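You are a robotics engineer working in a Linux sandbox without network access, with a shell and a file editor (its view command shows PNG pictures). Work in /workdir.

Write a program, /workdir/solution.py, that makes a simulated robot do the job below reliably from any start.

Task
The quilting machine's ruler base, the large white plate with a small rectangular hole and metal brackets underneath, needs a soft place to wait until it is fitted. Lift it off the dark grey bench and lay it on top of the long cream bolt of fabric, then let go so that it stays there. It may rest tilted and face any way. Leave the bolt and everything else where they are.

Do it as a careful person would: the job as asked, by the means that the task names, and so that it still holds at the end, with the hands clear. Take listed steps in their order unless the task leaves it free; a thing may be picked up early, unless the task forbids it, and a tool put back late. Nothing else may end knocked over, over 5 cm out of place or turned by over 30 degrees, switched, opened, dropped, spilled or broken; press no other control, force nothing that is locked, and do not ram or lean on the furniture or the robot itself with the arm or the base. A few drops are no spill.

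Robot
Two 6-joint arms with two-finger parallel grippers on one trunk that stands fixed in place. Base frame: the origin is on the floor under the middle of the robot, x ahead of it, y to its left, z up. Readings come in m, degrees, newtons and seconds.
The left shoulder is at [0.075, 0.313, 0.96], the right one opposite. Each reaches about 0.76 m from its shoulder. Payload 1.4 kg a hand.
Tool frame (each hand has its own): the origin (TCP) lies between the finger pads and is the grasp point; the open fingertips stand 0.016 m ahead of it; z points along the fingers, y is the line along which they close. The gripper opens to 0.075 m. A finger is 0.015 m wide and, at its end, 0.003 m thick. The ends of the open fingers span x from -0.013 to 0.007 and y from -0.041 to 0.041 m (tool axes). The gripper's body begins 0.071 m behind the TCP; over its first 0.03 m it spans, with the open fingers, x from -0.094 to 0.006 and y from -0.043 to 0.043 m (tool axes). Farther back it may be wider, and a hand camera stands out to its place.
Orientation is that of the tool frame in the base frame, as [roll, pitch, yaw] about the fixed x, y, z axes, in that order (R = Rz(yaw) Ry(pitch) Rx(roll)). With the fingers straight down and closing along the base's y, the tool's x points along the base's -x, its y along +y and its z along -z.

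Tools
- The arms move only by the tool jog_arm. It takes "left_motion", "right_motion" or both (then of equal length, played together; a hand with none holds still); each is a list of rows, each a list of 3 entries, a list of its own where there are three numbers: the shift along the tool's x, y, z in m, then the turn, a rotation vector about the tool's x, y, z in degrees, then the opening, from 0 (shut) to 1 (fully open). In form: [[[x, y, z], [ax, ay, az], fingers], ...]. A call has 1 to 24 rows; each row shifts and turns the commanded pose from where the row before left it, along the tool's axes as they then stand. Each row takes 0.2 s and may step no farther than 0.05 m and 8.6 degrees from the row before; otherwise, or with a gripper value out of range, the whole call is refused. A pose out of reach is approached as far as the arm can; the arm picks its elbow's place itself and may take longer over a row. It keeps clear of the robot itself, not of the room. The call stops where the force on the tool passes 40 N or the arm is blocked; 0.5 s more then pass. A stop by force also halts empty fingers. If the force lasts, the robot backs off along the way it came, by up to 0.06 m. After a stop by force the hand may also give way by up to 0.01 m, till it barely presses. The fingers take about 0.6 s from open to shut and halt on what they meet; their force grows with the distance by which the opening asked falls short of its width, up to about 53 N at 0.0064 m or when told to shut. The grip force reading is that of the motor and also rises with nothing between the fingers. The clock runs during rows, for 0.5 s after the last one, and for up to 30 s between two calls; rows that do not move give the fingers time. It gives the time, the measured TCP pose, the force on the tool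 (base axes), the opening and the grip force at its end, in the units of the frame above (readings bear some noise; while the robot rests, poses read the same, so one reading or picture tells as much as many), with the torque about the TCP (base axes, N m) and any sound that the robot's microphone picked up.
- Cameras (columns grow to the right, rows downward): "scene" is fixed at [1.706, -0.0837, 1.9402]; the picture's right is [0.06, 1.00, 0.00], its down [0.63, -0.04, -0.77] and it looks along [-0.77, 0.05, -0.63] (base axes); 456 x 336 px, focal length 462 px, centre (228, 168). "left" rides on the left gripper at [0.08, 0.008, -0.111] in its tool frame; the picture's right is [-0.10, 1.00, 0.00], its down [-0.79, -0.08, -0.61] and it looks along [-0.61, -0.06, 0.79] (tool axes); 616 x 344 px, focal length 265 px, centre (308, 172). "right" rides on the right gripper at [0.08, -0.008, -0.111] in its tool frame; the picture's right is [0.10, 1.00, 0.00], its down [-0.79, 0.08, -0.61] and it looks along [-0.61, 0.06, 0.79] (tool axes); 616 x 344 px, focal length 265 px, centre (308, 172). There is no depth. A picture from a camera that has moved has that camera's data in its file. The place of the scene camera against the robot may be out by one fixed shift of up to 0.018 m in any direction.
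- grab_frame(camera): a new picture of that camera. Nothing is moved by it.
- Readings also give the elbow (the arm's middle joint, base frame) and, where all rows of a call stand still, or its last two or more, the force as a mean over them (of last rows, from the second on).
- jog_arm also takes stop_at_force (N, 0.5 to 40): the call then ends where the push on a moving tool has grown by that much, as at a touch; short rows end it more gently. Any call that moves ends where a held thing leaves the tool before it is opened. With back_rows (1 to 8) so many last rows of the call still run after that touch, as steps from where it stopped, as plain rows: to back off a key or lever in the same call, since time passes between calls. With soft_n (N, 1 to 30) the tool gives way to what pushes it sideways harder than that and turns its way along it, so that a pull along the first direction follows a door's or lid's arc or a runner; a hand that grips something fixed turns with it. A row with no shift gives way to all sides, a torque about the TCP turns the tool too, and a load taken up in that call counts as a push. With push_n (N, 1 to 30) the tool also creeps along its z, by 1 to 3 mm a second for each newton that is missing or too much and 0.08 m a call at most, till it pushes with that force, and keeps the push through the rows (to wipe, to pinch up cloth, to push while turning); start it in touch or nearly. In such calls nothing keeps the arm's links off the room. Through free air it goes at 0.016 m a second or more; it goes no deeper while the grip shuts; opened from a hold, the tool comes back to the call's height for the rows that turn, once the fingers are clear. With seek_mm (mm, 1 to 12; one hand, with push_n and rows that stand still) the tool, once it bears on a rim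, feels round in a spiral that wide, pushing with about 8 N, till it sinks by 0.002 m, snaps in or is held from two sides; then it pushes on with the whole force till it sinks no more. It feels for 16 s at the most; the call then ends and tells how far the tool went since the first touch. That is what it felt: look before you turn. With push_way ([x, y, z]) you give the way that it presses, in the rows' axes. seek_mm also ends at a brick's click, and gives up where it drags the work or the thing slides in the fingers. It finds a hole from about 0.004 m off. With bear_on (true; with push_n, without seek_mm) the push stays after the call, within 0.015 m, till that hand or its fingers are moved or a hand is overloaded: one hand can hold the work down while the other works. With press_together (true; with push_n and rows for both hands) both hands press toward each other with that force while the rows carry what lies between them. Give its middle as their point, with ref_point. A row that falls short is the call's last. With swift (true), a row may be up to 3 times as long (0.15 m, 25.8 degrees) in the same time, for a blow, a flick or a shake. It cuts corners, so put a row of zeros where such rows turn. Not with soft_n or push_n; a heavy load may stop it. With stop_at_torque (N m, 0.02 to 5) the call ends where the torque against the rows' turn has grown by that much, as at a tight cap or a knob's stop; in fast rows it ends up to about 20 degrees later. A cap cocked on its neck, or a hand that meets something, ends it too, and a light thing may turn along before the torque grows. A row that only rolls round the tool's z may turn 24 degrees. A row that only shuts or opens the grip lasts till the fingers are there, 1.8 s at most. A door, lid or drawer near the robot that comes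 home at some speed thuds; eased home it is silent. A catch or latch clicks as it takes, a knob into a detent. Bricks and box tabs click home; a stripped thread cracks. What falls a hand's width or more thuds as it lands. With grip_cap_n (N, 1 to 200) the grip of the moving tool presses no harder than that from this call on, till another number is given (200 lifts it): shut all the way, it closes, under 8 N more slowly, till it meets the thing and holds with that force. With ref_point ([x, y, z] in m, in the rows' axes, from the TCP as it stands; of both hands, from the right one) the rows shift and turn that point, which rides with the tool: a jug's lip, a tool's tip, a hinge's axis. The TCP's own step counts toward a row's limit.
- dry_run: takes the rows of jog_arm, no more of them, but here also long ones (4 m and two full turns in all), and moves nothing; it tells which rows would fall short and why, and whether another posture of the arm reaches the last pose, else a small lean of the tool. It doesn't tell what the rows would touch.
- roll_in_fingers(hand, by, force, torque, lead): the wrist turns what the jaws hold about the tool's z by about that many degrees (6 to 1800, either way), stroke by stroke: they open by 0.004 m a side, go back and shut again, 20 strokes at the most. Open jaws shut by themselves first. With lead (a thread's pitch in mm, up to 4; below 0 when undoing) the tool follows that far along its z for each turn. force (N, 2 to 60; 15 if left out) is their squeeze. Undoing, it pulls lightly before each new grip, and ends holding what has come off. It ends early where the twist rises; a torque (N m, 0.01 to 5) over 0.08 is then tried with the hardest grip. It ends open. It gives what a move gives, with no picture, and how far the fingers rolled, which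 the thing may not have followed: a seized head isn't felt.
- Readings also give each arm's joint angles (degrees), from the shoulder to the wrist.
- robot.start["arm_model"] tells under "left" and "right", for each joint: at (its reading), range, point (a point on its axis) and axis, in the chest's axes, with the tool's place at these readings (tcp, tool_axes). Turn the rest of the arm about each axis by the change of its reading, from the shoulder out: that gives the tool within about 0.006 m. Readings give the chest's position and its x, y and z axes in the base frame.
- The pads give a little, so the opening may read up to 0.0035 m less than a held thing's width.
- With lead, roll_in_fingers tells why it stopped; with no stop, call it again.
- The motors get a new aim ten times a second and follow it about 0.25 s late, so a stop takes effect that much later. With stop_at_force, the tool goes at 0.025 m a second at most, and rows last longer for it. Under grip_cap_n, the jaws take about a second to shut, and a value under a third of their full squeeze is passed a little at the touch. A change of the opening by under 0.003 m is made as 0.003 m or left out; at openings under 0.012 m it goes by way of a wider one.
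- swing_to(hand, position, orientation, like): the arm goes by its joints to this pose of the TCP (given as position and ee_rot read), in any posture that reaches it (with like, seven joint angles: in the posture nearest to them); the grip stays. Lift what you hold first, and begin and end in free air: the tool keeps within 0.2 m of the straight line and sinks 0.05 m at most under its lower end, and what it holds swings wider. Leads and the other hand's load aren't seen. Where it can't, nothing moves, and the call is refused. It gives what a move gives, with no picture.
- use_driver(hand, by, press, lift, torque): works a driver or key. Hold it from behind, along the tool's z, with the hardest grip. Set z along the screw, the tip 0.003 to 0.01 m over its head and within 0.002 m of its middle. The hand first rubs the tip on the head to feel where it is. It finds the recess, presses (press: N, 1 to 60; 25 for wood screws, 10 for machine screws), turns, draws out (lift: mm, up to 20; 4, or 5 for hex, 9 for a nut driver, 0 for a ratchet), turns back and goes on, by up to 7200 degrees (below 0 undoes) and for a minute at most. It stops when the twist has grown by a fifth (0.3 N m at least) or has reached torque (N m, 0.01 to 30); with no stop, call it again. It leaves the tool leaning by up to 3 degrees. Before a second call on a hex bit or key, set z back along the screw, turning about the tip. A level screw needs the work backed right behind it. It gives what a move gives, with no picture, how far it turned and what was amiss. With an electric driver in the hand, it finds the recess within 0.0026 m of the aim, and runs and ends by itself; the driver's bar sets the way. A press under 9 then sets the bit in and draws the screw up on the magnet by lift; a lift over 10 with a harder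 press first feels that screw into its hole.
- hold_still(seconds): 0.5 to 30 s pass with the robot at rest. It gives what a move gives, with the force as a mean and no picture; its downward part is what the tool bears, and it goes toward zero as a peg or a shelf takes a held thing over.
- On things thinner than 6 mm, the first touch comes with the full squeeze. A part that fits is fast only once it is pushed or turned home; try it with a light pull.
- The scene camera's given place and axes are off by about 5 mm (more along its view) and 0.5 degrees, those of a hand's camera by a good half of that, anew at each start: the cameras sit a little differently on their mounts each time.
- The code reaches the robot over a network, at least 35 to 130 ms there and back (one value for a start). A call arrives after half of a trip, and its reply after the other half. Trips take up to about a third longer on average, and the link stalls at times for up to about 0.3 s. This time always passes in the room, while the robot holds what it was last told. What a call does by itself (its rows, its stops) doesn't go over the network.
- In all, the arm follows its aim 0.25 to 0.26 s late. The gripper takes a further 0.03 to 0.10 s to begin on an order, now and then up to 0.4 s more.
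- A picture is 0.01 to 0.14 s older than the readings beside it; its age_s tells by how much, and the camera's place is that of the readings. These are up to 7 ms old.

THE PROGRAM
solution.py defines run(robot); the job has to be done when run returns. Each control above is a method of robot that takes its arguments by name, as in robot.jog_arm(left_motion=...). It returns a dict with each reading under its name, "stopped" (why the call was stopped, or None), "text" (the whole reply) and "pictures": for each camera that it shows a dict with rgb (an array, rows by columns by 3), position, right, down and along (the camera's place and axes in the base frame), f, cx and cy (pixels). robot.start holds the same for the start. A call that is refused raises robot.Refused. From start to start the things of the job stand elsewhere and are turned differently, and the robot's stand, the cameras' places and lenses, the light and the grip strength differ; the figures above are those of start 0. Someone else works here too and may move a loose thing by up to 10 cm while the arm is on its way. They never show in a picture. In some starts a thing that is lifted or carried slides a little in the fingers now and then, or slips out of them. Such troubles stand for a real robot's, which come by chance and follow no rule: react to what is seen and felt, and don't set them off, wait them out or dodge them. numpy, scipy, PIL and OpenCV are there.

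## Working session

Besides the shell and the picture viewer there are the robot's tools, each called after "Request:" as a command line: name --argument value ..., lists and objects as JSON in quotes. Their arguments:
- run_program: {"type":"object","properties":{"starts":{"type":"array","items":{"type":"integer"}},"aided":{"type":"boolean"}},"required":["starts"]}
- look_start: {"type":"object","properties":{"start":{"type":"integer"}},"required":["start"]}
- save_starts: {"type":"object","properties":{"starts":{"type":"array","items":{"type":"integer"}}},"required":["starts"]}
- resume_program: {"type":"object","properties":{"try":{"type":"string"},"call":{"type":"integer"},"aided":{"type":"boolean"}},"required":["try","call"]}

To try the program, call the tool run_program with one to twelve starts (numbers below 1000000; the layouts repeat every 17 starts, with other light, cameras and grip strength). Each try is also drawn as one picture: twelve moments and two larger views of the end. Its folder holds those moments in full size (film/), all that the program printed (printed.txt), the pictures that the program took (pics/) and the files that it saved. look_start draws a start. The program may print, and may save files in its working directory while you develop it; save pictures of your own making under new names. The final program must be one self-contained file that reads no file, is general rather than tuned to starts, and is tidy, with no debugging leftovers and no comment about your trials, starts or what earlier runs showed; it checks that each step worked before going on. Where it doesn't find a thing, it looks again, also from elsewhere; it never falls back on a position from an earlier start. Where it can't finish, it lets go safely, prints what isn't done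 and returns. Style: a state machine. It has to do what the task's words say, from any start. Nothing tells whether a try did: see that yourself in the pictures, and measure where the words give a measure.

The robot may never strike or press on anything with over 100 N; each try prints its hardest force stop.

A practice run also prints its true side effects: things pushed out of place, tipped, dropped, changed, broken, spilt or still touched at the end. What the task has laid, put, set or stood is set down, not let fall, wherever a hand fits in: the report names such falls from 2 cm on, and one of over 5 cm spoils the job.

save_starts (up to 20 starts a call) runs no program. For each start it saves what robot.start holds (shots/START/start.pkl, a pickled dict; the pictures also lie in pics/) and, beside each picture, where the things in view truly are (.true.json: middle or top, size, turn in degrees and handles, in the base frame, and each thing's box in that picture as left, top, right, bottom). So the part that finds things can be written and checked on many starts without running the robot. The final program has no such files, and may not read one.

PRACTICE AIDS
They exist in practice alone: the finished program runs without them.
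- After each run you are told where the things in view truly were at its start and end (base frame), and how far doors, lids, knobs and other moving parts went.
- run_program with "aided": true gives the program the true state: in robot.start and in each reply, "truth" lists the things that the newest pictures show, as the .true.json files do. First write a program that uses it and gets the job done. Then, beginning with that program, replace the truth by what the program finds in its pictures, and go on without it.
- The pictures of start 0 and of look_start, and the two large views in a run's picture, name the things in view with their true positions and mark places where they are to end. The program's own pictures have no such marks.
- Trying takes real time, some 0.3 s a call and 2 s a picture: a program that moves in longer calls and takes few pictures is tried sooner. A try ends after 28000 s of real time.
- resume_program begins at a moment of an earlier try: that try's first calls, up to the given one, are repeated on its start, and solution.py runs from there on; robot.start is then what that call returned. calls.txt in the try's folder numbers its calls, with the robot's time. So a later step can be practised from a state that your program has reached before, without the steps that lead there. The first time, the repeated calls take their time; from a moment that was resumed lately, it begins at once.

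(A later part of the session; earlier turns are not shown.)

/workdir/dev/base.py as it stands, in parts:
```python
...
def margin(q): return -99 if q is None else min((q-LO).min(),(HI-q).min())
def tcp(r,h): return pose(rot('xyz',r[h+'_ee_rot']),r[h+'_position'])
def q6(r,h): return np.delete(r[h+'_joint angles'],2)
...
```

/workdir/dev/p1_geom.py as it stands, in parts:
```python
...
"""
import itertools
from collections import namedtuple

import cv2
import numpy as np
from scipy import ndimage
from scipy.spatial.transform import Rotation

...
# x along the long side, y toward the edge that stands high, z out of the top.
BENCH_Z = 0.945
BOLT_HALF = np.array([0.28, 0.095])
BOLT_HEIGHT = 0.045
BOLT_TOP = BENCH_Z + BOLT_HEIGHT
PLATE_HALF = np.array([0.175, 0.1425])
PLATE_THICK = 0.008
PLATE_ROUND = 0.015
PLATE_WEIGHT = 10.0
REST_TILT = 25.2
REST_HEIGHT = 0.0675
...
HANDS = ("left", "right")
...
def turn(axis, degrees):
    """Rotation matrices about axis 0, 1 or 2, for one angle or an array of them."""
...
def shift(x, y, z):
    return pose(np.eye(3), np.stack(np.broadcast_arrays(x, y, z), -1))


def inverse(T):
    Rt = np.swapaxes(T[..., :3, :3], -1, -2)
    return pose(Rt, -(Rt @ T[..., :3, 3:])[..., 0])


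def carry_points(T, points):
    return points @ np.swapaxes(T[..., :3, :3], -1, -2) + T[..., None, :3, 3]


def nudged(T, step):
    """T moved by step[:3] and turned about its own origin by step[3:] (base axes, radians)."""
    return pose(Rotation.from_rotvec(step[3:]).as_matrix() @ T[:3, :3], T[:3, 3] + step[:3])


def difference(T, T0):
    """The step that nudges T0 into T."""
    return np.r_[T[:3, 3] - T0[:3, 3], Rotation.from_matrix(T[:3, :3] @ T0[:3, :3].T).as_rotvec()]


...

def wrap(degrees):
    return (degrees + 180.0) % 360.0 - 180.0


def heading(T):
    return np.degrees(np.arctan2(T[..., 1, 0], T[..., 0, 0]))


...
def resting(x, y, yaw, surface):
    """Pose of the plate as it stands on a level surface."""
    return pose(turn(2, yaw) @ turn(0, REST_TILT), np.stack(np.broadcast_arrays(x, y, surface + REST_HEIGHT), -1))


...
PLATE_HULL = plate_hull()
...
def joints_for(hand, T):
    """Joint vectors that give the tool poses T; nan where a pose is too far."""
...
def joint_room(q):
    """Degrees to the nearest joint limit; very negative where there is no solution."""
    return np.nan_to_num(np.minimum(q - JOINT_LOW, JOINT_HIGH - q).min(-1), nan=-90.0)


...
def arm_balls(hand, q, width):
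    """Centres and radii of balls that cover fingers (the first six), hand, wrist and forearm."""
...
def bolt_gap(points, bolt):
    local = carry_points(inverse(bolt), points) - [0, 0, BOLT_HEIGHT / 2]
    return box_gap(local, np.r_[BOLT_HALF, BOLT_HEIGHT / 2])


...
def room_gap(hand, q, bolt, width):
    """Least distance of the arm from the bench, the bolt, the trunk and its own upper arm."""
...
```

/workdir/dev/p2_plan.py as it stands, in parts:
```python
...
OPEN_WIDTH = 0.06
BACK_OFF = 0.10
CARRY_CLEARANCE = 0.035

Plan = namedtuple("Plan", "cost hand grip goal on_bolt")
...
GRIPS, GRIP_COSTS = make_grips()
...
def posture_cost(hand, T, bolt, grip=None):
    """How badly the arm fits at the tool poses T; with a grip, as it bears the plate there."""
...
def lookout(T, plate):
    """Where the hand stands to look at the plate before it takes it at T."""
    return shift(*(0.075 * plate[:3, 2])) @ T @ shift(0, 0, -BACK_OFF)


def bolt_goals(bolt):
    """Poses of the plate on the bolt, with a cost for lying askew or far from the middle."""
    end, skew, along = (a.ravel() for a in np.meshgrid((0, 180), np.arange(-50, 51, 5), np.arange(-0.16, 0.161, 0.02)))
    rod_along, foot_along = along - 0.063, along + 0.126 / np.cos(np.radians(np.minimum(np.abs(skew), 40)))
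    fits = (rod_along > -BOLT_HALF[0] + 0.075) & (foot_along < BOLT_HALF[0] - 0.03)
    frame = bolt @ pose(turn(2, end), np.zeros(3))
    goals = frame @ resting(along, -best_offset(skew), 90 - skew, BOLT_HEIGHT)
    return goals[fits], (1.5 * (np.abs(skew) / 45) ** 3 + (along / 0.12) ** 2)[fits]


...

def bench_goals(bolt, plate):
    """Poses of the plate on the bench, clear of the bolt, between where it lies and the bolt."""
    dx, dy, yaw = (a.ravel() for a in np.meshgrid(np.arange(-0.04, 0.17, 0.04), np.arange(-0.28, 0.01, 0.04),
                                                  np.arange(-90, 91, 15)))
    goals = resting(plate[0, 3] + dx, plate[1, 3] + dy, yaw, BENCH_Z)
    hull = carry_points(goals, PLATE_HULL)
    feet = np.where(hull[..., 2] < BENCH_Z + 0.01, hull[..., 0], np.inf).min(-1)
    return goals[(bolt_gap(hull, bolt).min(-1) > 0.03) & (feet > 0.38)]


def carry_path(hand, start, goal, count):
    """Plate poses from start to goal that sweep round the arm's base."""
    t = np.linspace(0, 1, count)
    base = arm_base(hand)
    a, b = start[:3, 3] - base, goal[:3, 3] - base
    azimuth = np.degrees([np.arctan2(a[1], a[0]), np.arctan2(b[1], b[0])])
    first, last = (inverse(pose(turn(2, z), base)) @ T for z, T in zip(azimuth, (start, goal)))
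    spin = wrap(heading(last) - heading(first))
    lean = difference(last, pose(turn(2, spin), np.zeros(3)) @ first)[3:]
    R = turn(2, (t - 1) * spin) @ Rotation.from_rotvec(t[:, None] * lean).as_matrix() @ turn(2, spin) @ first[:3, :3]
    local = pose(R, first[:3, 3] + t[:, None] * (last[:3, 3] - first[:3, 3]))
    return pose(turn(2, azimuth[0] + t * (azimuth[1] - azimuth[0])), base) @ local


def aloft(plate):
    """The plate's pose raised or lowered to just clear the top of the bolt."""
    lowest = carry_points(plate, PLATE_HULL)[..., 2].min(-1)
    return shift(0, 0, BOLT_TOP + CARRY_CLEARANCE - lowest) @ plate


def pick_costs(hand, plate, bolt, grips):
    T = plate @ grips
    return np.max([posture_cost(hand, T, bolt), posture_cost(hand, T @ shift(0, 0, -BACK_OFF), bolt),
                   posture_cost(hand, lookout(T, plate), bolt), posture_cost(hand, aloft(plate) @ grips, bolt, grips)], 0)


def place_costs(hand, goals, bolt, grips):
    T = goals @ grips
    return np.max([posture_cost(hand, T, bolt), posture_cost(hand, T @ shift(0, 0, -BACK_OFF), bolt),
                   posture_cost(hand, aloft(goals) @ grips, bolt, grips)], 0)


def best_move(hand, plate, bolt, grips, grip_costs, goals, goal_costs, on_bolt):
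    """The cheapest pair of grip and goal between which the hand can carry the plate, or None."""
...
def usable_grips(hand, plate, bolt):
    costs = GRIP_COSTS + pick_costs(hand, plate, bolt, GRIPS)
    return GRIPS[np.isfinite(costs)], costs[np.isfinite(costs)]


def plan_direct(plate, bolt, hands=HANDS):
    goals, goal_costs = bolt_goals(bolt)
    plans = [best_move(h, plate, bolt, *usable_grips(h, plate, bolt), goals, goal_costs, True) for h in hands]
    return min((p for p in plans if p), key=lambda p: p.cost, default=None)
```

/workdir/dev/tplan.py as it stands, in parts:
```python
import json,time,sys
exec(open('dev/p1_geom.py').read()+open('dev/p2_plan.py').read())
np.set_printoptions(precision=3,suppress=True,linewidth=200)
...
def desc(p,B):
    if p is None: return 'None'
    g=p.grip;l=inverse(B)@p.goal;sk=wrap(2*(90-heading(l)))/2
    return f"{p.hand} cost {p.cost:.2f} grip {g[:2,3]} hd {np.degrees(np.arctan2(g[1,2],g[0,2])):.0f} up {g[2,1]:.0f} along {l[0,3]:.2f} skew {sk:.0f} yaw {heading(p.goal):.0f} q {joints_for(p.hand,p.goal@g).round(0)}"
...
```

View /workdir/dev/s.png

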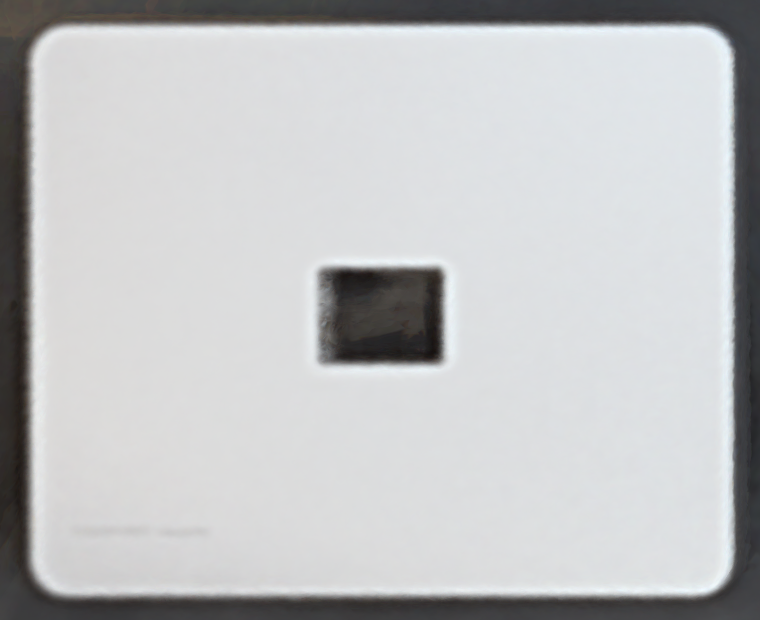

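```bash
cd /workdir; cp dev/p3_see.py dev/p3_old.py; python3 - <<'E'
s=open('dev/p1_geom.py').read()
s=s.replace("import itertools\nfrom collections import namedtuple\n","import copy\nimport itertools\nfrom collections import namedtuple\n").replace("from scipy import ndimage\n","")
s=s.replace("PLATE_ROUND = 0.015\n","PLATE_ROUND = 0.015\nHOLE_HALF = np.array([0.032, 0.025])\n")
s=s.replace('''    return pose(Rotation.from_rotvec(step[3:]).as_matrix() @ T[:3, :3], T[:3, 3] + step[:3])''','''    return pose(Rotation.from_rotvec(step[..., 3:]).as_matrix() @ T[:3, :3], T[:3, 3] + step[..., :3])''')
s=s.replace('''def wrap(degrees):''','''def grid(*axes):
    """Every combination of the values, one flat array for each axis."""
    return [a.ravel() for a in np.meshgrid(*axes)]


def wrap(degrees):''')
open('dev/p1_geom.py','w').write(s)
E
cat > dev/p3_see.py <<'E'


# -------------------------------------------------------------- perception

def slack(*values):
    """How far a pose may be off: x, y, z in m and the three turns in degrees."""
    return np.r_[values[:3], np.radians(values[3:])]


FREE = slack(0.05, 0.05, 0.05, 15, 15, 15)
FIXED = slack(0.002, 0.002, 0.002, 0.2, 0.2, 0.2)
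ON_BENCH = slack(0.05, 0.05, 0.001, 0.3, 0.3, 15)
NEW_SCENE_CAMERA = slack(0.001, 0.001, 0.015, 0.3, 0.3, 0.1)
MOVED_HAND = slack(0.015, 0.015, 0.01, 4, 4, 4)
LIGHT = np.log(105.0) / 0.3

Thing = namedtuple("Thing", "shape pose slack")
Fit = namedtuple("Fit", "pose quality spread")
Match = namedtuple("Match", "points normals places ease in_sight")


def rounded_outline(half, radius, spacing):
    """Points round a rounded rectangle about the origin, and the outward normals there."""
    points, normals = [], []
    for k in range(4):
        R = turn(2, 90 * k)
        a, b = half[k % 2], half[1 - k % 2] - radius
        run = np.linspace(-b, b, 2 * int(b / spacing) + 1)
        diagonal = np.array([1.0, 1.0, 0.0]) / np.sqrt(2)
        points += [R @ [a, t, 0] for t in run] + [R @ ([a - radius, b, 0] + radius * diagonal)]
        normals += [R[:, 0]] * len(run) + [R @ diagonal]
    return np.array(points), np.array(normals)


class Shape:
    """What a thing looks like: an even, light face inside a known outline."""

    def __init__(self, half, radius, level):
        self.rim, self.normals = rounded_outline(half, radius, 0.012)
        self.rim[:, 2] = level
        rim, normals = self.rim[::3], self.normals[::3]
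        self.inside = np.vstack([rim - 0.022 * normals, rim[::3] * [0.5, 0.5, 1]])
        self.outside = rim + 0.024 * normals


class PlateShape(Shape):
    def __init__(self):
        super().__init__(PLATE_HALF, PLATE_ROUND, 0.0)
        rim, normals = rounded_outline(HOLE_HALF, 0.01, 0.007)
        straight = np.abs(normals).max(1) > 0.9
        self.rim, self.normals = np.vstack([self.rim, rim[straight]]), np.vstack([self.normals, -normals[straight]])
        self.outside = np.vstack([self.outside, 0.4 * rim[::4]])

    def outline(self, eye):
        """The edge's points as they show from eye (thing's frame), and how vague each is."""
        facing = ((eye - self.rim) * self.normals).sum(1) > 0
        return self.rim - np.outer(facing, [0, 0, DROP * PLATE_THICK]), np.where(facing, VAGUE * PLATE_THICK, 0.0)


class BoltShape(Shape):
    ROUND = 0.021

    def __init__(self):
        super().__init__(BOLT_HALF, 0.025, BOLT_HEIGHT * 0.6)

    def outline(self, eye):
        core = self.rim - self.ROUND * self.normals
        core[:, 2] = BOLT_HEIGHT - self.ROUND
        angle = np.arctan2(eye[2] - core[:, 2], -((eye - core) * self.normals).sum(1))
        shaded = np.clip((angle - np.radians(60)) / np.radians(40), 0, 1)
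        angle = np.minimum(angle, np.radians(CAP))[:, None]
        return core + self.ROUND * (np.sin(angle) * self.normals + np.cos(angle) * [0, 0, 1]), SH * shaded

DROP, VAGUE, CAP, SH = 0.5, 0.5, 90, 0.012
PLATE, BOLT = PlateShape(), BoltShape()


class View:
    """One picture, the pose of its camera's mount, and how near the known things are that block it."""

    def __init__(self, picture, mount=None):
        axes = np.stack([picture[k] for k in ("right", "down", "along")], 1)
        told = pose(Rotation.from_matrix(axes).as_matrix(), picture["position"])
        self.mount = told if mount is None else mount
        self.on_mount = inverse(self.mount) @ told
        self.slack = FIXED
        self.f, self.centre = picture["f"], np.array([picture["cx"], picture["cy"]]) - 0.5
        self.rgb = cv2.GaussianBlur(np.asarray(picture["rgb"], np.float32), (0, 0), 0.7)
        soft = cv2.GaussianBlur(self.rgb, (0, 0), 0.8) + 8
        self.tone = np.stack([np.log(soft.mean(2)) / 0.3, np.log(soft[..., :2].mean(2) / soft[..., 2]) / 0.08], -1)
        self.blocked = np.full(self.rgb.shape[:2], np.inf, np.float32)

    @property
    def pose(self):
        return self.mount @ self.on_mount

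    def remounted(self, mount):
        view = copy.copy(self)
        view.mount = mount
        return view

    def project(self, points):
        local = carry_points(inverse(self.pose), points)
        depth = np.maximum(local[..., 2], 1e-3)
        return self.centre + self.f * local[..., :2] / depth[..., None], depth

    def pixels(self, uv, depth):
        """Row and column of each point, and whether it is in plain sight."""
        size = np.array(self.blocked.shape[::-1])
        at = np.clip(np.rint(uv), 0, size - 1).astype(int)
        index = at[..., 1], at[..., 0]
        return index, ((uv > 1) & (uv < size - 2)).all(-1) & (depth > 0.03) & (self.blocked[index] > depth)

    def block_balls(self, centres, radii):
        uv, depth = self.project(centres)
        for k in np.argsort(-depth):
            if depth[k] > 0.12:
                cv2.circle(self.blocked, [int(a) for a in uv[k]], int(self.f * radii[k] / depth[k]) + 1,
                           float(depth[k] - radii[k]), -1)

    def block_hull(self, points, margin):
        uv, depth = self.project(points)
        if (depth > 0.005).any():
            hull = cv2.convexHull(np.clip(uv[depth > 0.005], -5000, 5000).astype(np.int32))
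            cv2.fillConvexPoly(self.blocked, hull, 0.0)
            cv2.polylines(self.blocked, [hull], True, 0.0, 2 * margin)

    def behind(self, plate):
        """The same view for things that lie lower than the plate."""
        view = copy.copy(self)
        view.blocked = self.blocked.copy()
        view.block_hull(carry_points(plate, np.vstack([PLATE.rim, PLATE_HULL])), 3)
        return view


def hand_parts(width):
    """Corner points of the two fingers and of the palm, in the tool frame."""
    finger = np.array([[0.007, 0, 0.016], [-0.013, 0, 0.016], [0.007, 0.004, 0.016], [0.007, 0, -0.07],
                       [-0.07, 0, -0.07], [0.007, 0.022, -0.055], [0.007, 0.022, -0.075]]) + [0, width / 2, 0]
    palm = np.array(list(itertools.product((-0.09, 0.008), (-0.047, 0.047), (-0.068, -0.12))))
    return finger, finger * [1, -1, 1], palm


def likeness(tone, reference):
    return 1 / (1 + ((tone - reference) ** 2).sum(-1) ** 2)


def face_scores(view, shape, poses):
    """How well each pose frames one even, light patch: up to 1, and 0 where nothing can be told."""
    inner, seen = view.pixels(*view.project(carry_points(poses, shape.inside)))
    outer, around = view.pixels(*view.project(carry_points(poses, shape.outside)))
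    tone = view.tone[inner]
    light = seen & (tone[..., 0] > LIGHT)
    scores = -0.5 * seen.mean(-1)
    worth = light.sum(-1) > np.maximum(0.5 * seen.sum(-1), 4)
    if worth.any():
        tone, seen, around = tone[worth], seen[worth], around[worth]
        ranked = np.sort(np.where(light[worth][..., None], tone, np.inf), axis=1)
        reference = ranked[np.arange(len(ranked)), light[worth].sum(-1) // 2][:, None]
        within = (seen * (2 * likeness(tone, reference) - 1)).mean(-1)
        beyond = (around * (1 - 3 * likeness(view.tone[outer[0][worth], outer[1][worth]], reference))).mean(-1)
        scores[worth] = 0.6 * within + 0.4 * beyond
    return scores


def match_edges(view, shape, T, length):
    """Finds the thing's edges within length (m) of its outline.

    For each point where there is one: the point (thing's frame), the normal in the picture,
    the edge's place along it and the miss to put up with. Also how many points were in sight.
    """
    local, vague = shape.outline(carry_points(inverse(T), view.pose[None, :3, 3])[0])
    points = carry_points(T, local)
    uv, depth = view.project(points)
    run = view.project(points + 0.002 * np.cross([0, 0, 1], shape.normals) @ T[:3, :3].T)[0] - uv
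    run /= np.linalg.norm(run, axis=1, keepdims=True) + 1e-9
    normal = run[:, ::-1] * [-1, 1]
    reach = np.maximum(view.f * (length + vague) / np.maximum(depth, 0.25), 2.0)
    in_sight = view.pixels(uv, depth)[1].sum()
    inner, seen = view.pixels(*view.project(carry_points(T, shape.inside)))
    tone = view.tone[inner]
    tone = tone[seen & (tone[:, 0] > LIGHT)]
    if len(tone) < 4:
        return Match(local[:0], normal[:0], reach[:0], reach[:0], in_sight)

    steps = np.arange(-np.ceil(reach.max()) - 3, np.ceil(reach.max()) + 3.1, 0.5)
    line = uv[:, None] + steps[:, None] * normal[:, None]

    def sample(image, along=0.0):
        at = (line + along * run[:, None]).astype(np.float32)
        return cv2.remap(image, at[..., 0], at[..., 1], cv2.INTER_LINEAR, borderMode=cv2.BORDER_REPLICATE)

    like = likeness(sample(view.tone) * 0.7, np.median(tone, 0) * 0.7)
    colour = (sample(view.rgb, -1.5) + sample(view.rgb) + sample(view.rgb, 1.5)) / 3
    step = np.linalg.norm(colour[:, 8:-4] - colour[:, 4:-8], axis=-1)
    slant = np.linalg.norm(sample(view.rgb, 1.0) - sample(view.rgb, -1.0), axis=-1)[:, 6:-6]
    open_line = view.pixels(line, depth[:, None])[1]
    off = np.abs(steps[6:-6]) / reach[:, None]
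    usable = open_line[:, :-12] & open_line[:, 12:] & (step > 18) & (step > 1.8 * slant) & (off <= 1)
    fall = np.clip(2 * (like[:, :-12] - like[:, 12:]), 0, 1) * like[:, :-12]
    response = usable * fall * np.sqrt(step) * (1 - 0.3 * off)
    best = response.argmax(1)
    rows = np.arange(len(best))
    window = np.clip(best[:, None] + np.arange(-3, 4), 0, step.shape[1] - 1)
    weights = step[rows[:, None], window] ** 4 + 1e-6
    places = (uv * normal).sum(1) + (weights * steps[6:-6][window]).sum(1) / weights.sum(1)
    found = response[rows, best] > 1.0
    return Match(local[found], normal[found], places[found], reach[found], in_sight)


def edge_misses(view, T, match):
    """Misses of a match as shares of their reach, its points, and how each miss grows as its point moves."""
    points = carry_points(T, match.points)
    uv, depth = view.project(points)
    slope = np.c_[view.f * match.normals, -((uv - view.centre) * match.normals).sum(1)] / (depth * match.ease)[:, None]
    return ((uv * match.normals).sum(1) - match.places) / match.ease, points, slope @ view.pose[:3, :3].T


def adjust(views, things, lengths=(0.04, 0.03, 0.018, 0.01, 0.007)):
    """Fits things and cameras to the pictures, each within its slack. The plate, if there, comes first.

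    Gives a fit for each thing and the views with their corrected mounts. A fit's quality is the share
    of the outline that lies on edges, less half of that which is in sight and doesn't.
    """
    n = len(things)
    starts = [t.pose for t in things] + [v.mount for v in views]
    stiff = np.concatenate([x.slack for x in [*things, *views]]) ** -2.0
    poses = list(starts)
    for length in lengths:
        matches = {}
        for j, view in enumerate(views):
            for i, thing in enumerate(things):
                matches[i, j] = match_edges(view.behind(poses[0]) if i else view, thing.shape, poses[i], length)
        for scale in (0.8, 0.5, 0.35):
            H, g = np.diag(stiff), stiff * np.concatenate([difference(T, T0) for T, T0 in zip(poses, starts)])
            for (i, j), match in matches.items():
                misses, points, slope = edge_misses(views[j], poses[i], match)
                J = np.zeros((len(misses), len(poses), 6))
                for k, sign in ((i, 1), (n + j, -1)):
                    J[:, k] = sign * np.c_[slope, np.cross(points - poses[k][:3, 3], slope)]
                J = J.reshape(len(misses), len(stiff))
                w = 1 / (1 + (misses / scale) ** 2) ** 2 / (2.5 * scale) ** 2
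                H, g = H + J.T @ (w[:, None] * J), g + J.T @ (w * misses)
            poses = [nudged(T, step) for T, step in zip(poses, -np.linalg.solve(H, g).reshape(-1, 6))]
            views = [view.remounted(mount) for view, mount in zip(views, poses[n:])]
    shares = np.zeros((n, len(views)))
    for (i, j), match in matches.items():
        hits = (np.abs(edge_misses(views[j], poses[i], match)[0]) < 0.55).sum()
        shares[i, j] = (hits - 0.5 * max(match.in_sight - hits, 0)) / len(things[i].shape.rim)
    quality = (shares.max(1) + shares.sum(1)) / 2
    spread = np.sqrt(np.diag(np.linalg.inv(H)).reshape(-1, 6) @ [1, 1, 0, 0, 0, 0.02])
    return [Fit(*values) for values in zip(poses[:n], quality, spread)], views


def best_guesses(scores, poses, count):
    """The poses with the highest scores, no two of them alike."""
    scores = scores.copy()
    for _ in range(count):
        k = scores.argmax()
        if scores[k] < 0.05:
            return
        yield poses[k]
        near = np.linalg.norm(poses[:, :3, 3] - poses[k, :3, 3], axis=1) < 0.035
        scores[near & ((poses[:, :3, :3] * poses[k, :3, :3]).sum((1, 2)) > 2.9)] = -1


def search(views, shape, guesses, leeway, plate=None):
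    """The best fit that any of the guesses leads to, with its views. With plate, the thing may lie under it."""
    above = [] if plate is None else [Thing(PLATE, plate, FIXED)]
    parts = np.array_split(guesses, len(guesses) // 4000 + 1)
    scores = sum(np.concatenate([face_scores(view, shape, part) for part in parts])
                 for view in (v if plate is None else v.behind(plate) for v in views))
    results = [adjust(views, above + [Thing(shape, T, leeway)]) for T in best_guesses(scores, guesses, 5)]
    fits, views = max(results, key=lambda result: result[0][-1].quality, default=([Fit(None, 0.0, 1.0)], views))
    return fits[-1], views


def align(view, things):
    """Finds how the hand truly stands from how the known things show in its camera's view."""
    turns = np.radians(np.stack(grid(*[np.arange(-8, 8.1, 2)] * 3), 1))
    mounts = nudged(view.mount, np.c_[np.zeros_like(turns), turns])
    shown = view.mount @ inverse(mounts)
    scores = sum(face_scores(view, thing.shape, shown @ thing.pose) for thing in things)
    results = [adjust([view.remounted(mounts[k])], things) for k in np.argsort(-scores)[:4]]
    fits, (view,) = max(results, key=lambda result: sum(fit.quality for fit in result[0]))
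    return max(fit.quality for fit in fits), view


def bench_grid(yaws):
    return grid(np.arange(0.36, 1.0, 0.025), np.arange(-0.5, 0.56, 0.025), yaws)


def lying_plates(surface=BENCH_Z):
    return resting(*bench_grid(np.arange(-180, 180, 12)), surface)


def lying_bolts():
    x, y, yaw = bench_grid(np.arange(-90, 90, 6))
    return pose(turn(2, yaw), np.c_[x, y, np.full_like(x, BENCH_Z)])
E
cat > dev/tsee.py <<'E'
import json,time,sys,os,pickle
from PIL import Image
exec(open('dev/p1_geom.py').read()+open('dev/p2_plan.py').read()+open('dev/p3_see.py').read())
np.set_printoptions(precision=3,suppress=True,linewidth=200)
def layout(s):
    t=json.load(open(f'shots/{s}/pics/000_scene.true.json'))['things']
    p=next(x for x in t if x['name']=='ruler base');b=next(x for x in t if x['name']=='fabric bolt')
    P=resting(*p['centre'][:2],p['yaw'],BENCH_Z);P[:2,3]+=.0425*P[:2,2]
    return P,pose(turn(2,b['yaw']),[*b['centre'][:2],BENCH_Z])
def draw(v,things,sc=2):
    im=cv2.resize(v.rgb.astype(np.uint8),None,fx=sc,fy=sc,interpolation=cv2.INTER_CUBIC)
    m=cv2.resize(np.isfinite(v.blocked).astype(np.uint8),None,fx=sc,fy=sc,interpolation=cv2.INTER_NEAREST)>0
    im[m,2]=np.minimum(im[m,2].astype(int)+50,255)
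    for sh,T,c in things:
        if T is None: continue
        uv,d=v.project(carry_points(T,sh.outline(carry_points(inverse(T),v.pose[None,:3,3])[0])[0]))
        for p,z in zip(uv,d):
            if z>.03 and abs(p).max()<3000: cv2.circle(im,[int(round((a+.5)*sc-.5)) for a in p],1,c,-1)
    return im
def scene(s):
    d=pickle.load(open(f'shots/{s}/start.pkl','rb'));v=View(d['pictures']['scene']);v.slack=NEW_SCENE_CAMERA
    for h in HANDS: v.block_balls(*arm_balls(h,np.delete(d[h+'_joint angles'],2),.075))
    return v
ALL=[s for s in sorted(int(s) for s in os.listdir('shots')) if os.path.exists(f'shots/{s}/start.pkl')]
def errs(p,b,P,B):
    ep=difference(p.pose,P);eb=b.pose[:3,3]-B[:3,3];rel=B[:2,:2].T@(eb[:2]-ep[:2]);ya=wrap(2*(heading(b.pose)-heading(B)))/2
    return [*ep[:3],*np.degrees(ep[3:]),*rel,ya,p.quality,b.quality,p.spread,b.spread]
if __name__=='__main__':
  S=[int(a) for a in sys.argv[1:]] or ALL
  LP,LB=lying_plates(),lying_bolts();E=[]
  for s in S:
    v=scene(s);P,B=layout(s);t=time.time()
    p,vs=search([v],PLATE,LP,ON_BENCH)
    if p.pose is None: print(s,'no plate');continue
    b,vs=search(vs,BOLT,LB,ON_BENCH,p.pose)
    if b.pose is None: print(s,'no bolt');continue
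    (p,b),(v,)=adjust(vs,[Thing(PLATE,p.pose,ON_BENCH),Thing(BOLT,b.pose,ON_BENCH)],(.01,.007))
    E.append(errs(p,b,P,B));e=np.array(E[-1])
    if len(S)<20 or p.quality<.7 or b.quality<.6 or np.abs(e[6:8]).max()>.012 or abs(e[3:6]).max()>2: print(s,e,'%.1fs'%(time.time()-t))
    Image.fromarray(draw(v,[(PLATE,p.pose,(255,0,0)),(BOLT,b.pose,(0,255,0))])).save(f'/tmp/d{s}.png')
  print(np.percentile(E,[0,10,50,90,100],axis=0),time.time()-t)
E
cat > /tmp/tune.py <<'E'
exec(open('dev/tsee.py').read().split("if __name__")[0])
V=[(scene(s),*layout(s)) for s in ALL]
for DROP,VAGUE,CAP,SH in [(.5,.5,90,.012),(0,.5,70,.012),(1,.5,110,.012),(.5,0,80,.006),(.5,1,80,.02),(.5,.5,100,.02)]:
    E=[]
    for v,P,B in V:
        (p,b),_=adjust([v],[Thing(PLATE,P,ON_BENCH),Thing(BOLT,B,ON_BENCH)]);E.append(errs(p,b,P,B))
    E=np.array(E);print(DROP,VAGUE,CAP,SH,'\n',E.std(0)*[1e3,1e3,1e3,1,1,1,1e3,1e3,1,1,1,1,1],np.percentile(E[:,9:11],[0,10,50],axis=0).T.ravel())
E
OMP_NUM_THREADS=1 python3 /tmp/tune.py
```

```text
0.5 0.5 90 0.012 
 [8.449 7.154 0.052 0.023 0.041 0.499 2.939 2.384 0.478 0.069 0.088 0.001 0.001] [0.613 0.922 1.    0.571 0.843 0.987]
0 0.5 70 0.012 
 [8.342 6.812 0.055 0.033 0.031 0.503 3.404 2.424 0.477 0.073 0.06  0.001 0.001] [0.569 0.915 1.    0.746 0.871 1.   ]
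1 0.5 110 0.012 
 [9.2   8.195 0.048 0.033 0.048 0.504 3.116 2.754 0.475 0.071 0.117 0.001 0.001] [0.609 0.917 1.    0.388 0.799 0.964]
0.5 0 80 0.006 
 [8.348 7.016 0.071 0.032 0.048 0.483 3.334 2.428 0.493 0.069 0.081 0.001 0.001] [0.617 0.908 1.    0.607 0.837 0.978]
0.5 1 80 0.02 
 [8.282 7.103 0.042 0.016 0.038 0.509 3.054 2.397 0.475 0.068 0.058 0.001 0.001] [0.613 0.935 1.    0.746 0.88  1.   ]
0.5 0.5 100 0.02 
 [8.47  7.125 0.04  0.022 0.04  0.5   2.786 2.411 0.473 0.069 0.082 0.001 0.001] [0.613 0.922 1.    0.616 0.854 1.   ]
```

```bash
cd /workdir; python3 - <<'E'
s=open('dev/p3_see.py').read()
s=s.replace('''        facing = ((eye - self.rim) * self.normals).sum(1) > 0
        return self.rim - np.outer(facing, [0, 0, DROP * PLATE_THICK]), np.where(facing, VAGUE * PLATE_THICK, 0.0)''','''        half_wall = (((eye - self.rim) * self.normals).sum(1) > 0) * PLATE_THICK / 2
        return self.rim - np.outer(half_wall, [0, 0, 1]), half_wall''')
s=s.replace("np.radians(CAP)","np.radians(80)").replace("SH * shaded","0.015 * shaded").replace("DROP, VAGUE, CAP, SH = 0.5, 0.5, 90, 0.012\n","\n")
open('dev/p3_see.py','w').write(s)
E
OMP_NUM_THREADS=1 python3 dev/tsee.py; ls runs/004_start2/pics; cat runs/004_start2/pics/007_left.json; sed -n '/^def run/,$p' runs/004_start2/solution.py
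```

```text
28 [ 0.003 -0.016  0.    -0.034  0.008 -0.811  0.005 -0.002 -0.212  0.613  0.92   0.009  0.014] 0.9s
55 [-0.004  0.001  0.     0.004  0.01  -0.603 -0.    -0.005  0.223  0.617  0.893  0.007  0.01 ] 0.9s
[[-0.026 -0.017 -0.    -0.157 -0.261 -1.288 -0.008 -0.006 -1.105  0.613  0.746  0.006  0.007]
 [-0.014 -0.009 -0.    -0.045 -0.203 -0.864 -0.003 -0.003 -0.501  0.922  0.874  0.007  0.007]
 [-0.004  0.    -0.     0.004 -0.083 -0.277  0.    -0.     0.059  1.     1.     0.008  0.008]
 [ 0.007  0.009  0.     0.033 -0.028  0.427  0.004  0.003  0.736  1.     1.     0.01   0.01 ]
 [ 0.017  0.013  0.     0.066  0.035  0.695  0.01   0.005  1.106  1.     1.     0.013  0.014]] 1.12154221534729
000_left.json
000_left.png
000_right.json
000_right.png
000_scene.json
000_scene.png
007_left.json
007_left.png
016_scene.json
016_scene.png
017_left.json
017_left.png
021_scene.json
021_scene.png
026_scene.json
026_scene.png
030_scene.json
030_scene.png
034_scene.json
034_scene.png
035_left.json
035_left.png
037_scene.json
037_scene.png
039_scene.json
039_scene.png
041_scene.json
041_scene.png
043_scene.json
043_scene.png
045_scene.json
045_scene.png
046_left.json
046_left.png
051_scene.json
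051_scene.png
054_scene.json
054_scene.png
055_left.json
055_left.png
{"position": [0.2629, 0.3215, 1.0403], "right": [0.0043, 0.4879, -0.8729], "down": [-0.1021, 0.8685, 0.485], "along": [0.9948, 0.087, 0.0535], "f": 265.0, "cx": 308.0, "cy": 172.0, "age_s": 0.047}def run(robot):
    L=Arm(robot,'left');L.show()
    P=pose(rot('xyz',[25.2,-.5,3]),[.528,.245,1.0115])
    G=grasp_pose(P,[-.122,.098,-.004],-35,-1)
    pre=G@shift(0,0,-.10)
    q=ik('left',L.cmd)
    L.goj(fk('left',q+[0,-12,-5,-20,0,0])[0])
    L.goj(shift(0,0,.02)@pre)
    L.go([pre])
    L.go([G],step=.02)
    L.grip(0,5)
    robot.grab_frame(camera='left')
    off=np.zeros(6);log=[]
    def goto(T,n=2,pic=True):
        nonlocal off
        qd=ik('left',T)
        for i in range(n):
            L.goj(fk('left',qd+off)[0],step=.012,turn=3)
            qm=q6(L.r,'left');print('   off',qd+off-qm,'qd',qd)
            log.append((qd+off,qm,L.r['left_wrist_force'],L.r['left_wrist_torque']))
            off=off+.9*(qd-qm)
        if pic:
            r=robot.grab_frame(camera='scene');print(thing(r,'ruler base'))
    for k in range(1,5): goto(shift(0,0,.035*k)@G,1,False)
    goto(shift(0,0,.14)@G,2)
    robot.grab_frame(camera='left')
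    Pg=np.linalg.inv(P)@G
    for c,yaw in(([.56,.12,1.15],5),([.58,0,1.15],15),([.6,-.1,1.15],25),([.59,-.17,1.14],30)):
        goto(pose(rot('xyz',[25.2,-.5,yaw]),c)@Pg,2)
    robot.grab_frame(camera='left')
    for z in(1.12,1.10,1.085,1.07,1.06):
        goto(pose(rot('xyz',[25.2,-.5,30]),[.59,-.17,z])@Pg,1)
    robot.grab_frame(camera='left')
    o=off.copy();qd=q6(L.r,'left')
    for f in(.75,.5,.25,0):
        L.goj(fk('left',qd+o*f)[0],step=.012,turn=3)
    r=robot.grab_frame(camera='scene');print(thing(r,'ruler base'))
    L.grip(.7,5)
    L.go([L.cmd@shift(0,0,-.1)],step=.02)
    r=robot.grab_frame(camera='scene');print(thing(r,'ruler base'))
    robot.grab_frame(camera='left')
    pickle.dump(log,open('log.pkl','wb'))
```

```bash
cd /workdir; python3 - <<'E'
s=open('dev/p2_plan.py').read()
s=s.replace('''    return shift(*(0.075 * plate[:3, 2])) @ T @ shift(0, 0, -BACK_OFF)''','''    return pose(np.eye(3), LOOK_HEIGHT * plate[..., :3, 2]) @ T @ shift(0, 0, -BACK_OFF)''')
s=s.replace("BACK_OFF = 0.10\n","BACK_OFF = 0.10\nLOOK_HEIGHT = 0.09\n")
s=s.replace("(a.ravel() for a in np.meshgrid((0, 180), np.arange(-50, 51, 5), np.arange(-0.16, 0.161, 0.02)))","grid((0, 180), np.arange(-50, 51, 5), np.arange(-0.16, 0.161, 0.02))")
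a=s.index("def bench_goals");b=s.index("def carry_path")
s=s[:a]+'''def bench_goals(plate, bolt):
    """Poses of the plate on the free bench between where it is and the bolt."""
    x, y, yaw = grid(np.arange(0.46, 0.72, 0.04), np.arange(-0.2, 0.3, 0.04), np.arange(-90, 91, 15))
    goals = resting(x, y, yaw, BENCH_Z)
    hull = carry_points(goals, PLATE_HULL)
    feet = np.where(hull[..., 2] < BENCH_Z + 0.01, hull[..., 0], np.inf).min(-1)
    between = (y > bolt[1, 3]) & (y < max(plate[1, 3], 0.2))
    return goals[between & (bolt_gap(hull, bolt).min(-1) > 0.03) & (feet > BENCH_FRONT + 0.02)]


'''+s[b:]
s+='''

def plan_relay(plate, bolt, choices):
    """A move to a place on the bench from which a hand, with a new grip, can reach the bolt."""
    finals, final_costs = bolt_goals(bolt)
    goals = bench_goals(plate, bolt)
    onward = np.full(len(goals), np.inf)
    for hand in HANDS:
        costs = GRIP_COSTS + (final_costs + place_costs(hand, finals[None], bolt, GRIPS[:, None])).min(1)
        ok = np.isfinite(costs)
        picks = costs[ok] + pick_costs(hand, goals[:, None], bolt, GRIPS[ok][None])
        onward = np.minimum(onward, picks.min(1, initial=np.inf))
    ok = np.isfinite(onward)
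    plans = [best_move(hand, plate, bolt, *choices[hand], goals[ok], onward[ok], False) for hand in choices]
    return min((p for p in plans if p), key=lambda p: p.cost, default=None)
'''
open('dev/p2_plan.py','w').write(s)
s=open('dev/p1_geom.py').read()
s=s.replace("BENCH_Z = 0.945\n","BENCH_Z = 0.945\nBENCH_FRONT = 0.395\n")
open('dev/p1_geom.py','w').write(s)
E
cat > /tmp/cover.py <<'E'
exec(open('dev/tplan.py').read().split("if __name__")[0])
rng=np.random.default_rng(0)
P,B=layout(7);t=time.time();r=plan_relay(P,B,{h:usable_grips(h,P,B) for h in HANDS});print(desc(r,B),r.goal[:3,3],time.time()-t);print(desc(plan_direct(r.goal,B),B))
for which in('plate','bolt'):
  n=[0,0,0]
  for s in range(17):
    for a in range(0,360,45):
        P,B=layout(s);d=shift(.1*np.cos(np.radians(a)),.1*np.sin(np.radians(a)),0)
        if which=='plate':P=d@P
        else:B=d@B
        if bolt_gap(carry_points(P,PLATE_HULL),B).min()<0: continue
        if plan_direct(P,B): n[0]+=1;continue
        ch={h:usable_grips(h,P,B) for h in HANDS}
        r=plan_relay(P,B,ch) if any(len(c[0]) for c in ch.values()) else None
        n[1 if r else 2]+=1
        if not r: print(which,s,a,P[:2,3],B[:2,3],round(float(heading(B))),[len(c[0]) for c in ch.values()])
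  print(which,n)
E
OMP_NUM_THREADS=1 python3 /tmp/cover.py
```

```text
left cost 2.06 grip [-0.136  0.09 ] hd -35 up -1 along -0.02 skew 67 yaw 45 q [ 35.  -6. 131. -15. 136.  84.] [0.62  0.16  1.012] 3.396475076675415
right cost 1.42 grip [-0.136  0.09 ] hd -35 up -1 along -0.02 skew 35 yaw 77 q [-17.  38.  63.  17.  32. -93.]
plate 0 135 [0.458 0.316] [ 0.647 -0.126] 153 [0, 0]
plate 0 180 [0.429 0.245] [ 0.647 -0.126] 153 [0, 0]
plate 1 135 [0.458 0.316] [ 0.586 -0.223] 114 [0, 0]
plate 1 180 [0.429 0.245] [ 0.586 -0.223] 114 [0, 0]
plate 2 135 [0.458 0.316] [ 0.622 -0.188] -18 [0, 0]
plate 2 180 [0.429 0.245] [ 0.622 -0.188] -18 [0, 0]
plate 3 135 [0.458 0.316] [ 0.709 -0.194] 144 [0, 0]
plate 3 180 [0.429 0.245] [ 0.709 -0.194] 144 [0, 0]
plate 4 135 [0.458 0.323] [ 0.592 -0.216] -156 [0, 0]
plate 4 180 [0.428 0.252] [ 0.592 -0.216] -156 [0, 0]
plate 8 135 [0.458 0.316] [ 0.694 -0.083] 11 [0, 0]
plate 8 180 [0.429 0.245] [ 0.694 -0.083] 11 [0, 0]
plate 9 135 [0.458 0.316] [ 0.693 -0.229] 26 [0, 0]
plate 9 180 [0.429 0.245] [ 0.693 -0.229] 26 [0, 0]
plate 11 180 [0.479 0.295] [ 0.708 -0.162] 148 [0, 0]
plate 12 135 [0.457 0.271] [ 0.65  -0.173] -37 [0, 0]
plate 12 180 [0.428 0.2  ] [ 0.65  -0.173] -37 [0, 0]
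plate 13 180 [0.478 0.249] [ 0.717 -0.168] -73 [0, 0]
plate 15 135 [0.458 0.316] [ 0.621 -0.195] 82 [0, 0]
plate 15 180 [0.429 0.245] [ 0.621 -0.195] 82 [0, 0]
plate 16 135 [0.458 0.316] [ 0.628 -0.203] 138 [0, 0]
plate 16 180 [0.429 0.245] [ 0.628 -0.203] 138 [0, 0]
plate [82, 5, 22]
bolt [102, 7, 0]
```

```bash
cd /workdir; cat > /tmp/c2.py <<'E'
exec(open('dev/tplan.py').read().split("if __name__")[0])
P0,B=layout(0)
for y in np.arange(.40,.10,-.03):
    print('%.2f'%y,end=' ')
    for x in np.arange(.42,.70,.02):
        P=resting(x,y,3,BENCH_Z);print('%3d/%-3d'%tuple(len(usable_grips(h,P,None)[0]) for h in HANDS),end='')
    print()
for xy in((.429,.245),(.458,.316)):
  P=resting(*xy,3,BENCH_Z)
  for h in HANDS:
    T=P@GRIPS;q=joints_for(h,T);q2=joints_for(h,T@shift(0,0,-.085));g=room_gap(h,q,None,.06);g2=room_gap(h,q2,None,.06)
    sc=np.minimum(np.minimum(joint_room(q),joint_room(q2))/400,np.minimum(g,g2))
    for k in np.argsort(-sc)[:5]: print(h,GRIPS[k][:2,3],round(np.degrees(np.arctan2(GRIPS[k][1,2],GRIPS[k][0,2]))),GRIPS[k][2,1],q[k].round(0),q2[k].round(0),g[k].round(3),g2[k].round(3),[float(posture_cost(h,X[None],None)[0].round(1)) for X in(T[k],T[k]@shift(0,0,-.1),lookout(T[k],P))],posture_cost(h,(aloft(P)@GRIPS[k])[None],None,GRIPS[k]))
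E
OMP_NUM_THREADS=1 python3 /tmp/c2.py
```

```text
0.40   0/0    0/0    0/0    2/0   12/0   14/0   16/0   19/0   20/0   22/0   22/0   23/0   25/0   25/0  
0.37   0/0    0/0    0/0    1/0   10/0   14/0   17/0   19/0   22/0   23/0   25/0   25/0   25/0   25/0  
0.34   0/0    0/0    0/0    0/0    7/0   14/0   16/0   20/0   24/0   25/0   25/0   27/0   27/0   27/0  
0.31   0/0    0/0    0/0    0/0    9/0   13/0   16/0   21/0   23/0   26/0   27/0   27/0   27/0   27/0  
0.28   0/0    0/0    0/0    0/0   12/0   15/0   18/0   21/0   23/0   27/0   29/0   29/0   29/0   29/0  
0.25   0/0    0/0    0/0    1/0   13/0   18/0   20/0   22/0   23/0   28/0   30/0   30/0   30/0   29/0  
0.22   0/0    0/0    0/0    6/0   14/0   18/0   22/0   23/0   24/0   28/0   30/0   30/0   30/0   30/0  
0.19   0/0    0/0    0/0   13/0   18/1   19/2   22/2   23/2   25/0   30/0   30/0   30/0   30/0   30/0  
0.16   0/0    2/0    3/0   16/1   18/1   24/3   24/4   26/6   32/5   30/4   30/2   30/0   30/0   30/0  
0.13   1/0   19/0   34/0   36/1   36/1   41/4   42/4   41/8   38/8   35/7   34/7   32/5   31/3   30/0  
0.10  10/0   34/0   40/0   48/1   54/1   52/4   52/6   51/9   46/10  45/10  41/10  38/8   35/7   34/6  
left [-0.119  0.034] -10 1.0 [  33.  -73.  180.  -12.  117. -113.] [ 98. -46. 162.  91. 175.   3.] -0.034 -0.017 [inf, inf, inf] [inf]
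left [-0.119  0.022] -10 1.0 [  38.  -66.  181.  -20.  122. -112.] [ 96. -56. 163.  73. 176. -25.] -0.036 -0.014 [inf, inf, inf] [inf]
left [-0.119 -0.001] -5 1.0 [  49.  -33.  183.  -57.  138. -113.] [ 92. -36. 163.  55. 178. -23.] -0.036 -0.01 [inf, inf, inf] [inf]
left [-0.119  0.01 ] -10 1.0 [  43.  -57.  182.  -29.  126. -112.] [ 95. -61. 166.  57. 176. -44.] -0.037 -0.01 [inf, inf, inf] [inf]
left [-0.119  0.048] -5 1.0 [  33.  -71.  181.  -18.  121. -114.] [ 95. -25. 164. 103. 176.  36.] -0.036 -0.026 [inf, inf, inf] [inf]
right [-0.12   0.013] 0 1.0 [ 80.  50.  86. -46. 167. 115.] [ 90.  48.  90. -48. 177. 115.] -0.009 -0.009 [inf, inf, inf] [inf]
right [-0.12   0.025] 0 1.0 [ 81.  52.  81. -43. 168. 115.] [ 90.  49.  86. -45. 177. 115.] -0.004 -0.01 [inf, inf, inf] [inf]
right [-0.12   0.037] 0 1.0 [ 81.  53.  77. -40. 168. 115.] [ 90.  51.  81. -42. 177. 115.] 0.001 -0.011 [inf, inf, inf] [inf]
right [-0.119 -0.013] 5 -1.0 [ 82.  58.  67. -43. 164. -72.] [ 90.  56.  75. -58. 173. -81.] -0.008 -0.011 [inf, inf, inf] [0.019]
right [-0.119  0.   ] 10 -1.0 [ 82.  59.  68. -49. 159. -76.] [ 91.  56.  78. -64. 168. -85.] -0.006 -0.012 [inf, inf, inf] [0.029]
left [-0.128  0.032] -5 -1.0 [-39. -49. 172. -30.  49.  63.] [-78. -74. 170.   5.  11.  54.] 0.009 -0.008 [inf, inf, inf] [0.]
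left [-0.136 -0.004] -10 -1.0 [-32. -54. 174. -24.  52.  62.] [-75. -76. 167.  25.  10.  39.] -0.002 -0.009 [inf, inf, inf] [0.]
left [-0.135  0.009] -10 -1.0 [-36. -52. 172. -25.  48.  61.] [-78. -68. 165.  27.   8.  32.] 0.006 -0.009 [inf, inf, inf] [0.]
left [-0.133  0.045] -10 -1.0 [-46. -43. 167. -26.  38.  60.] [-81. -49. 155.  36.   5.  13.] 0.03 -0.009 [0.4, inf, inf] [0.]
left [-0.135  0.058] -15 -1.0 [-51. -37. 160. -20.  29.  54.] [-81. -23. 138.  76.   6. -36.] 0.04 -0.012 [0.0, inf, inf] [0.]
right [-0.126  0.002] 5 1.0 [ 78.  64.  63. -43. 161. 109.] [ 87.  60.  73. -55. 169. 104.] -0.017 -0.023 [inf, inf, inf] [0.47]
right [-0.12  -0.011] 0 1.0 [ 78.  63.  62. -35. 165. 115.] [ 87.  60.  70. -39. 174. 115.] -0.019 -0.028 [inf, inf, inf] [inf]
right [-0.127 -0.01 ] 5 1.0 [ 78.  62.  68. -47. 161. 109.] [ 87.  59.  78. -58. 169. 104.] -0.022 -0.028 [inf, inf, inf] [0.556]
right [-0.127  0.014] 5 1.0 [ 79.  66.  57. -40. 161. 109.] [ 87.  62.  68. -52. 169. 104.] -0.012 -0.031 [inf, inf, inf] [0.482]
right [-0.136  0.014] 10 1.0 [ 79.  64.  64. -49. 156. 105.] [ 87.  60.  76. -62. 165.  99.] -0.02 -0.033 [inf, inf, inf] [0.034]
```

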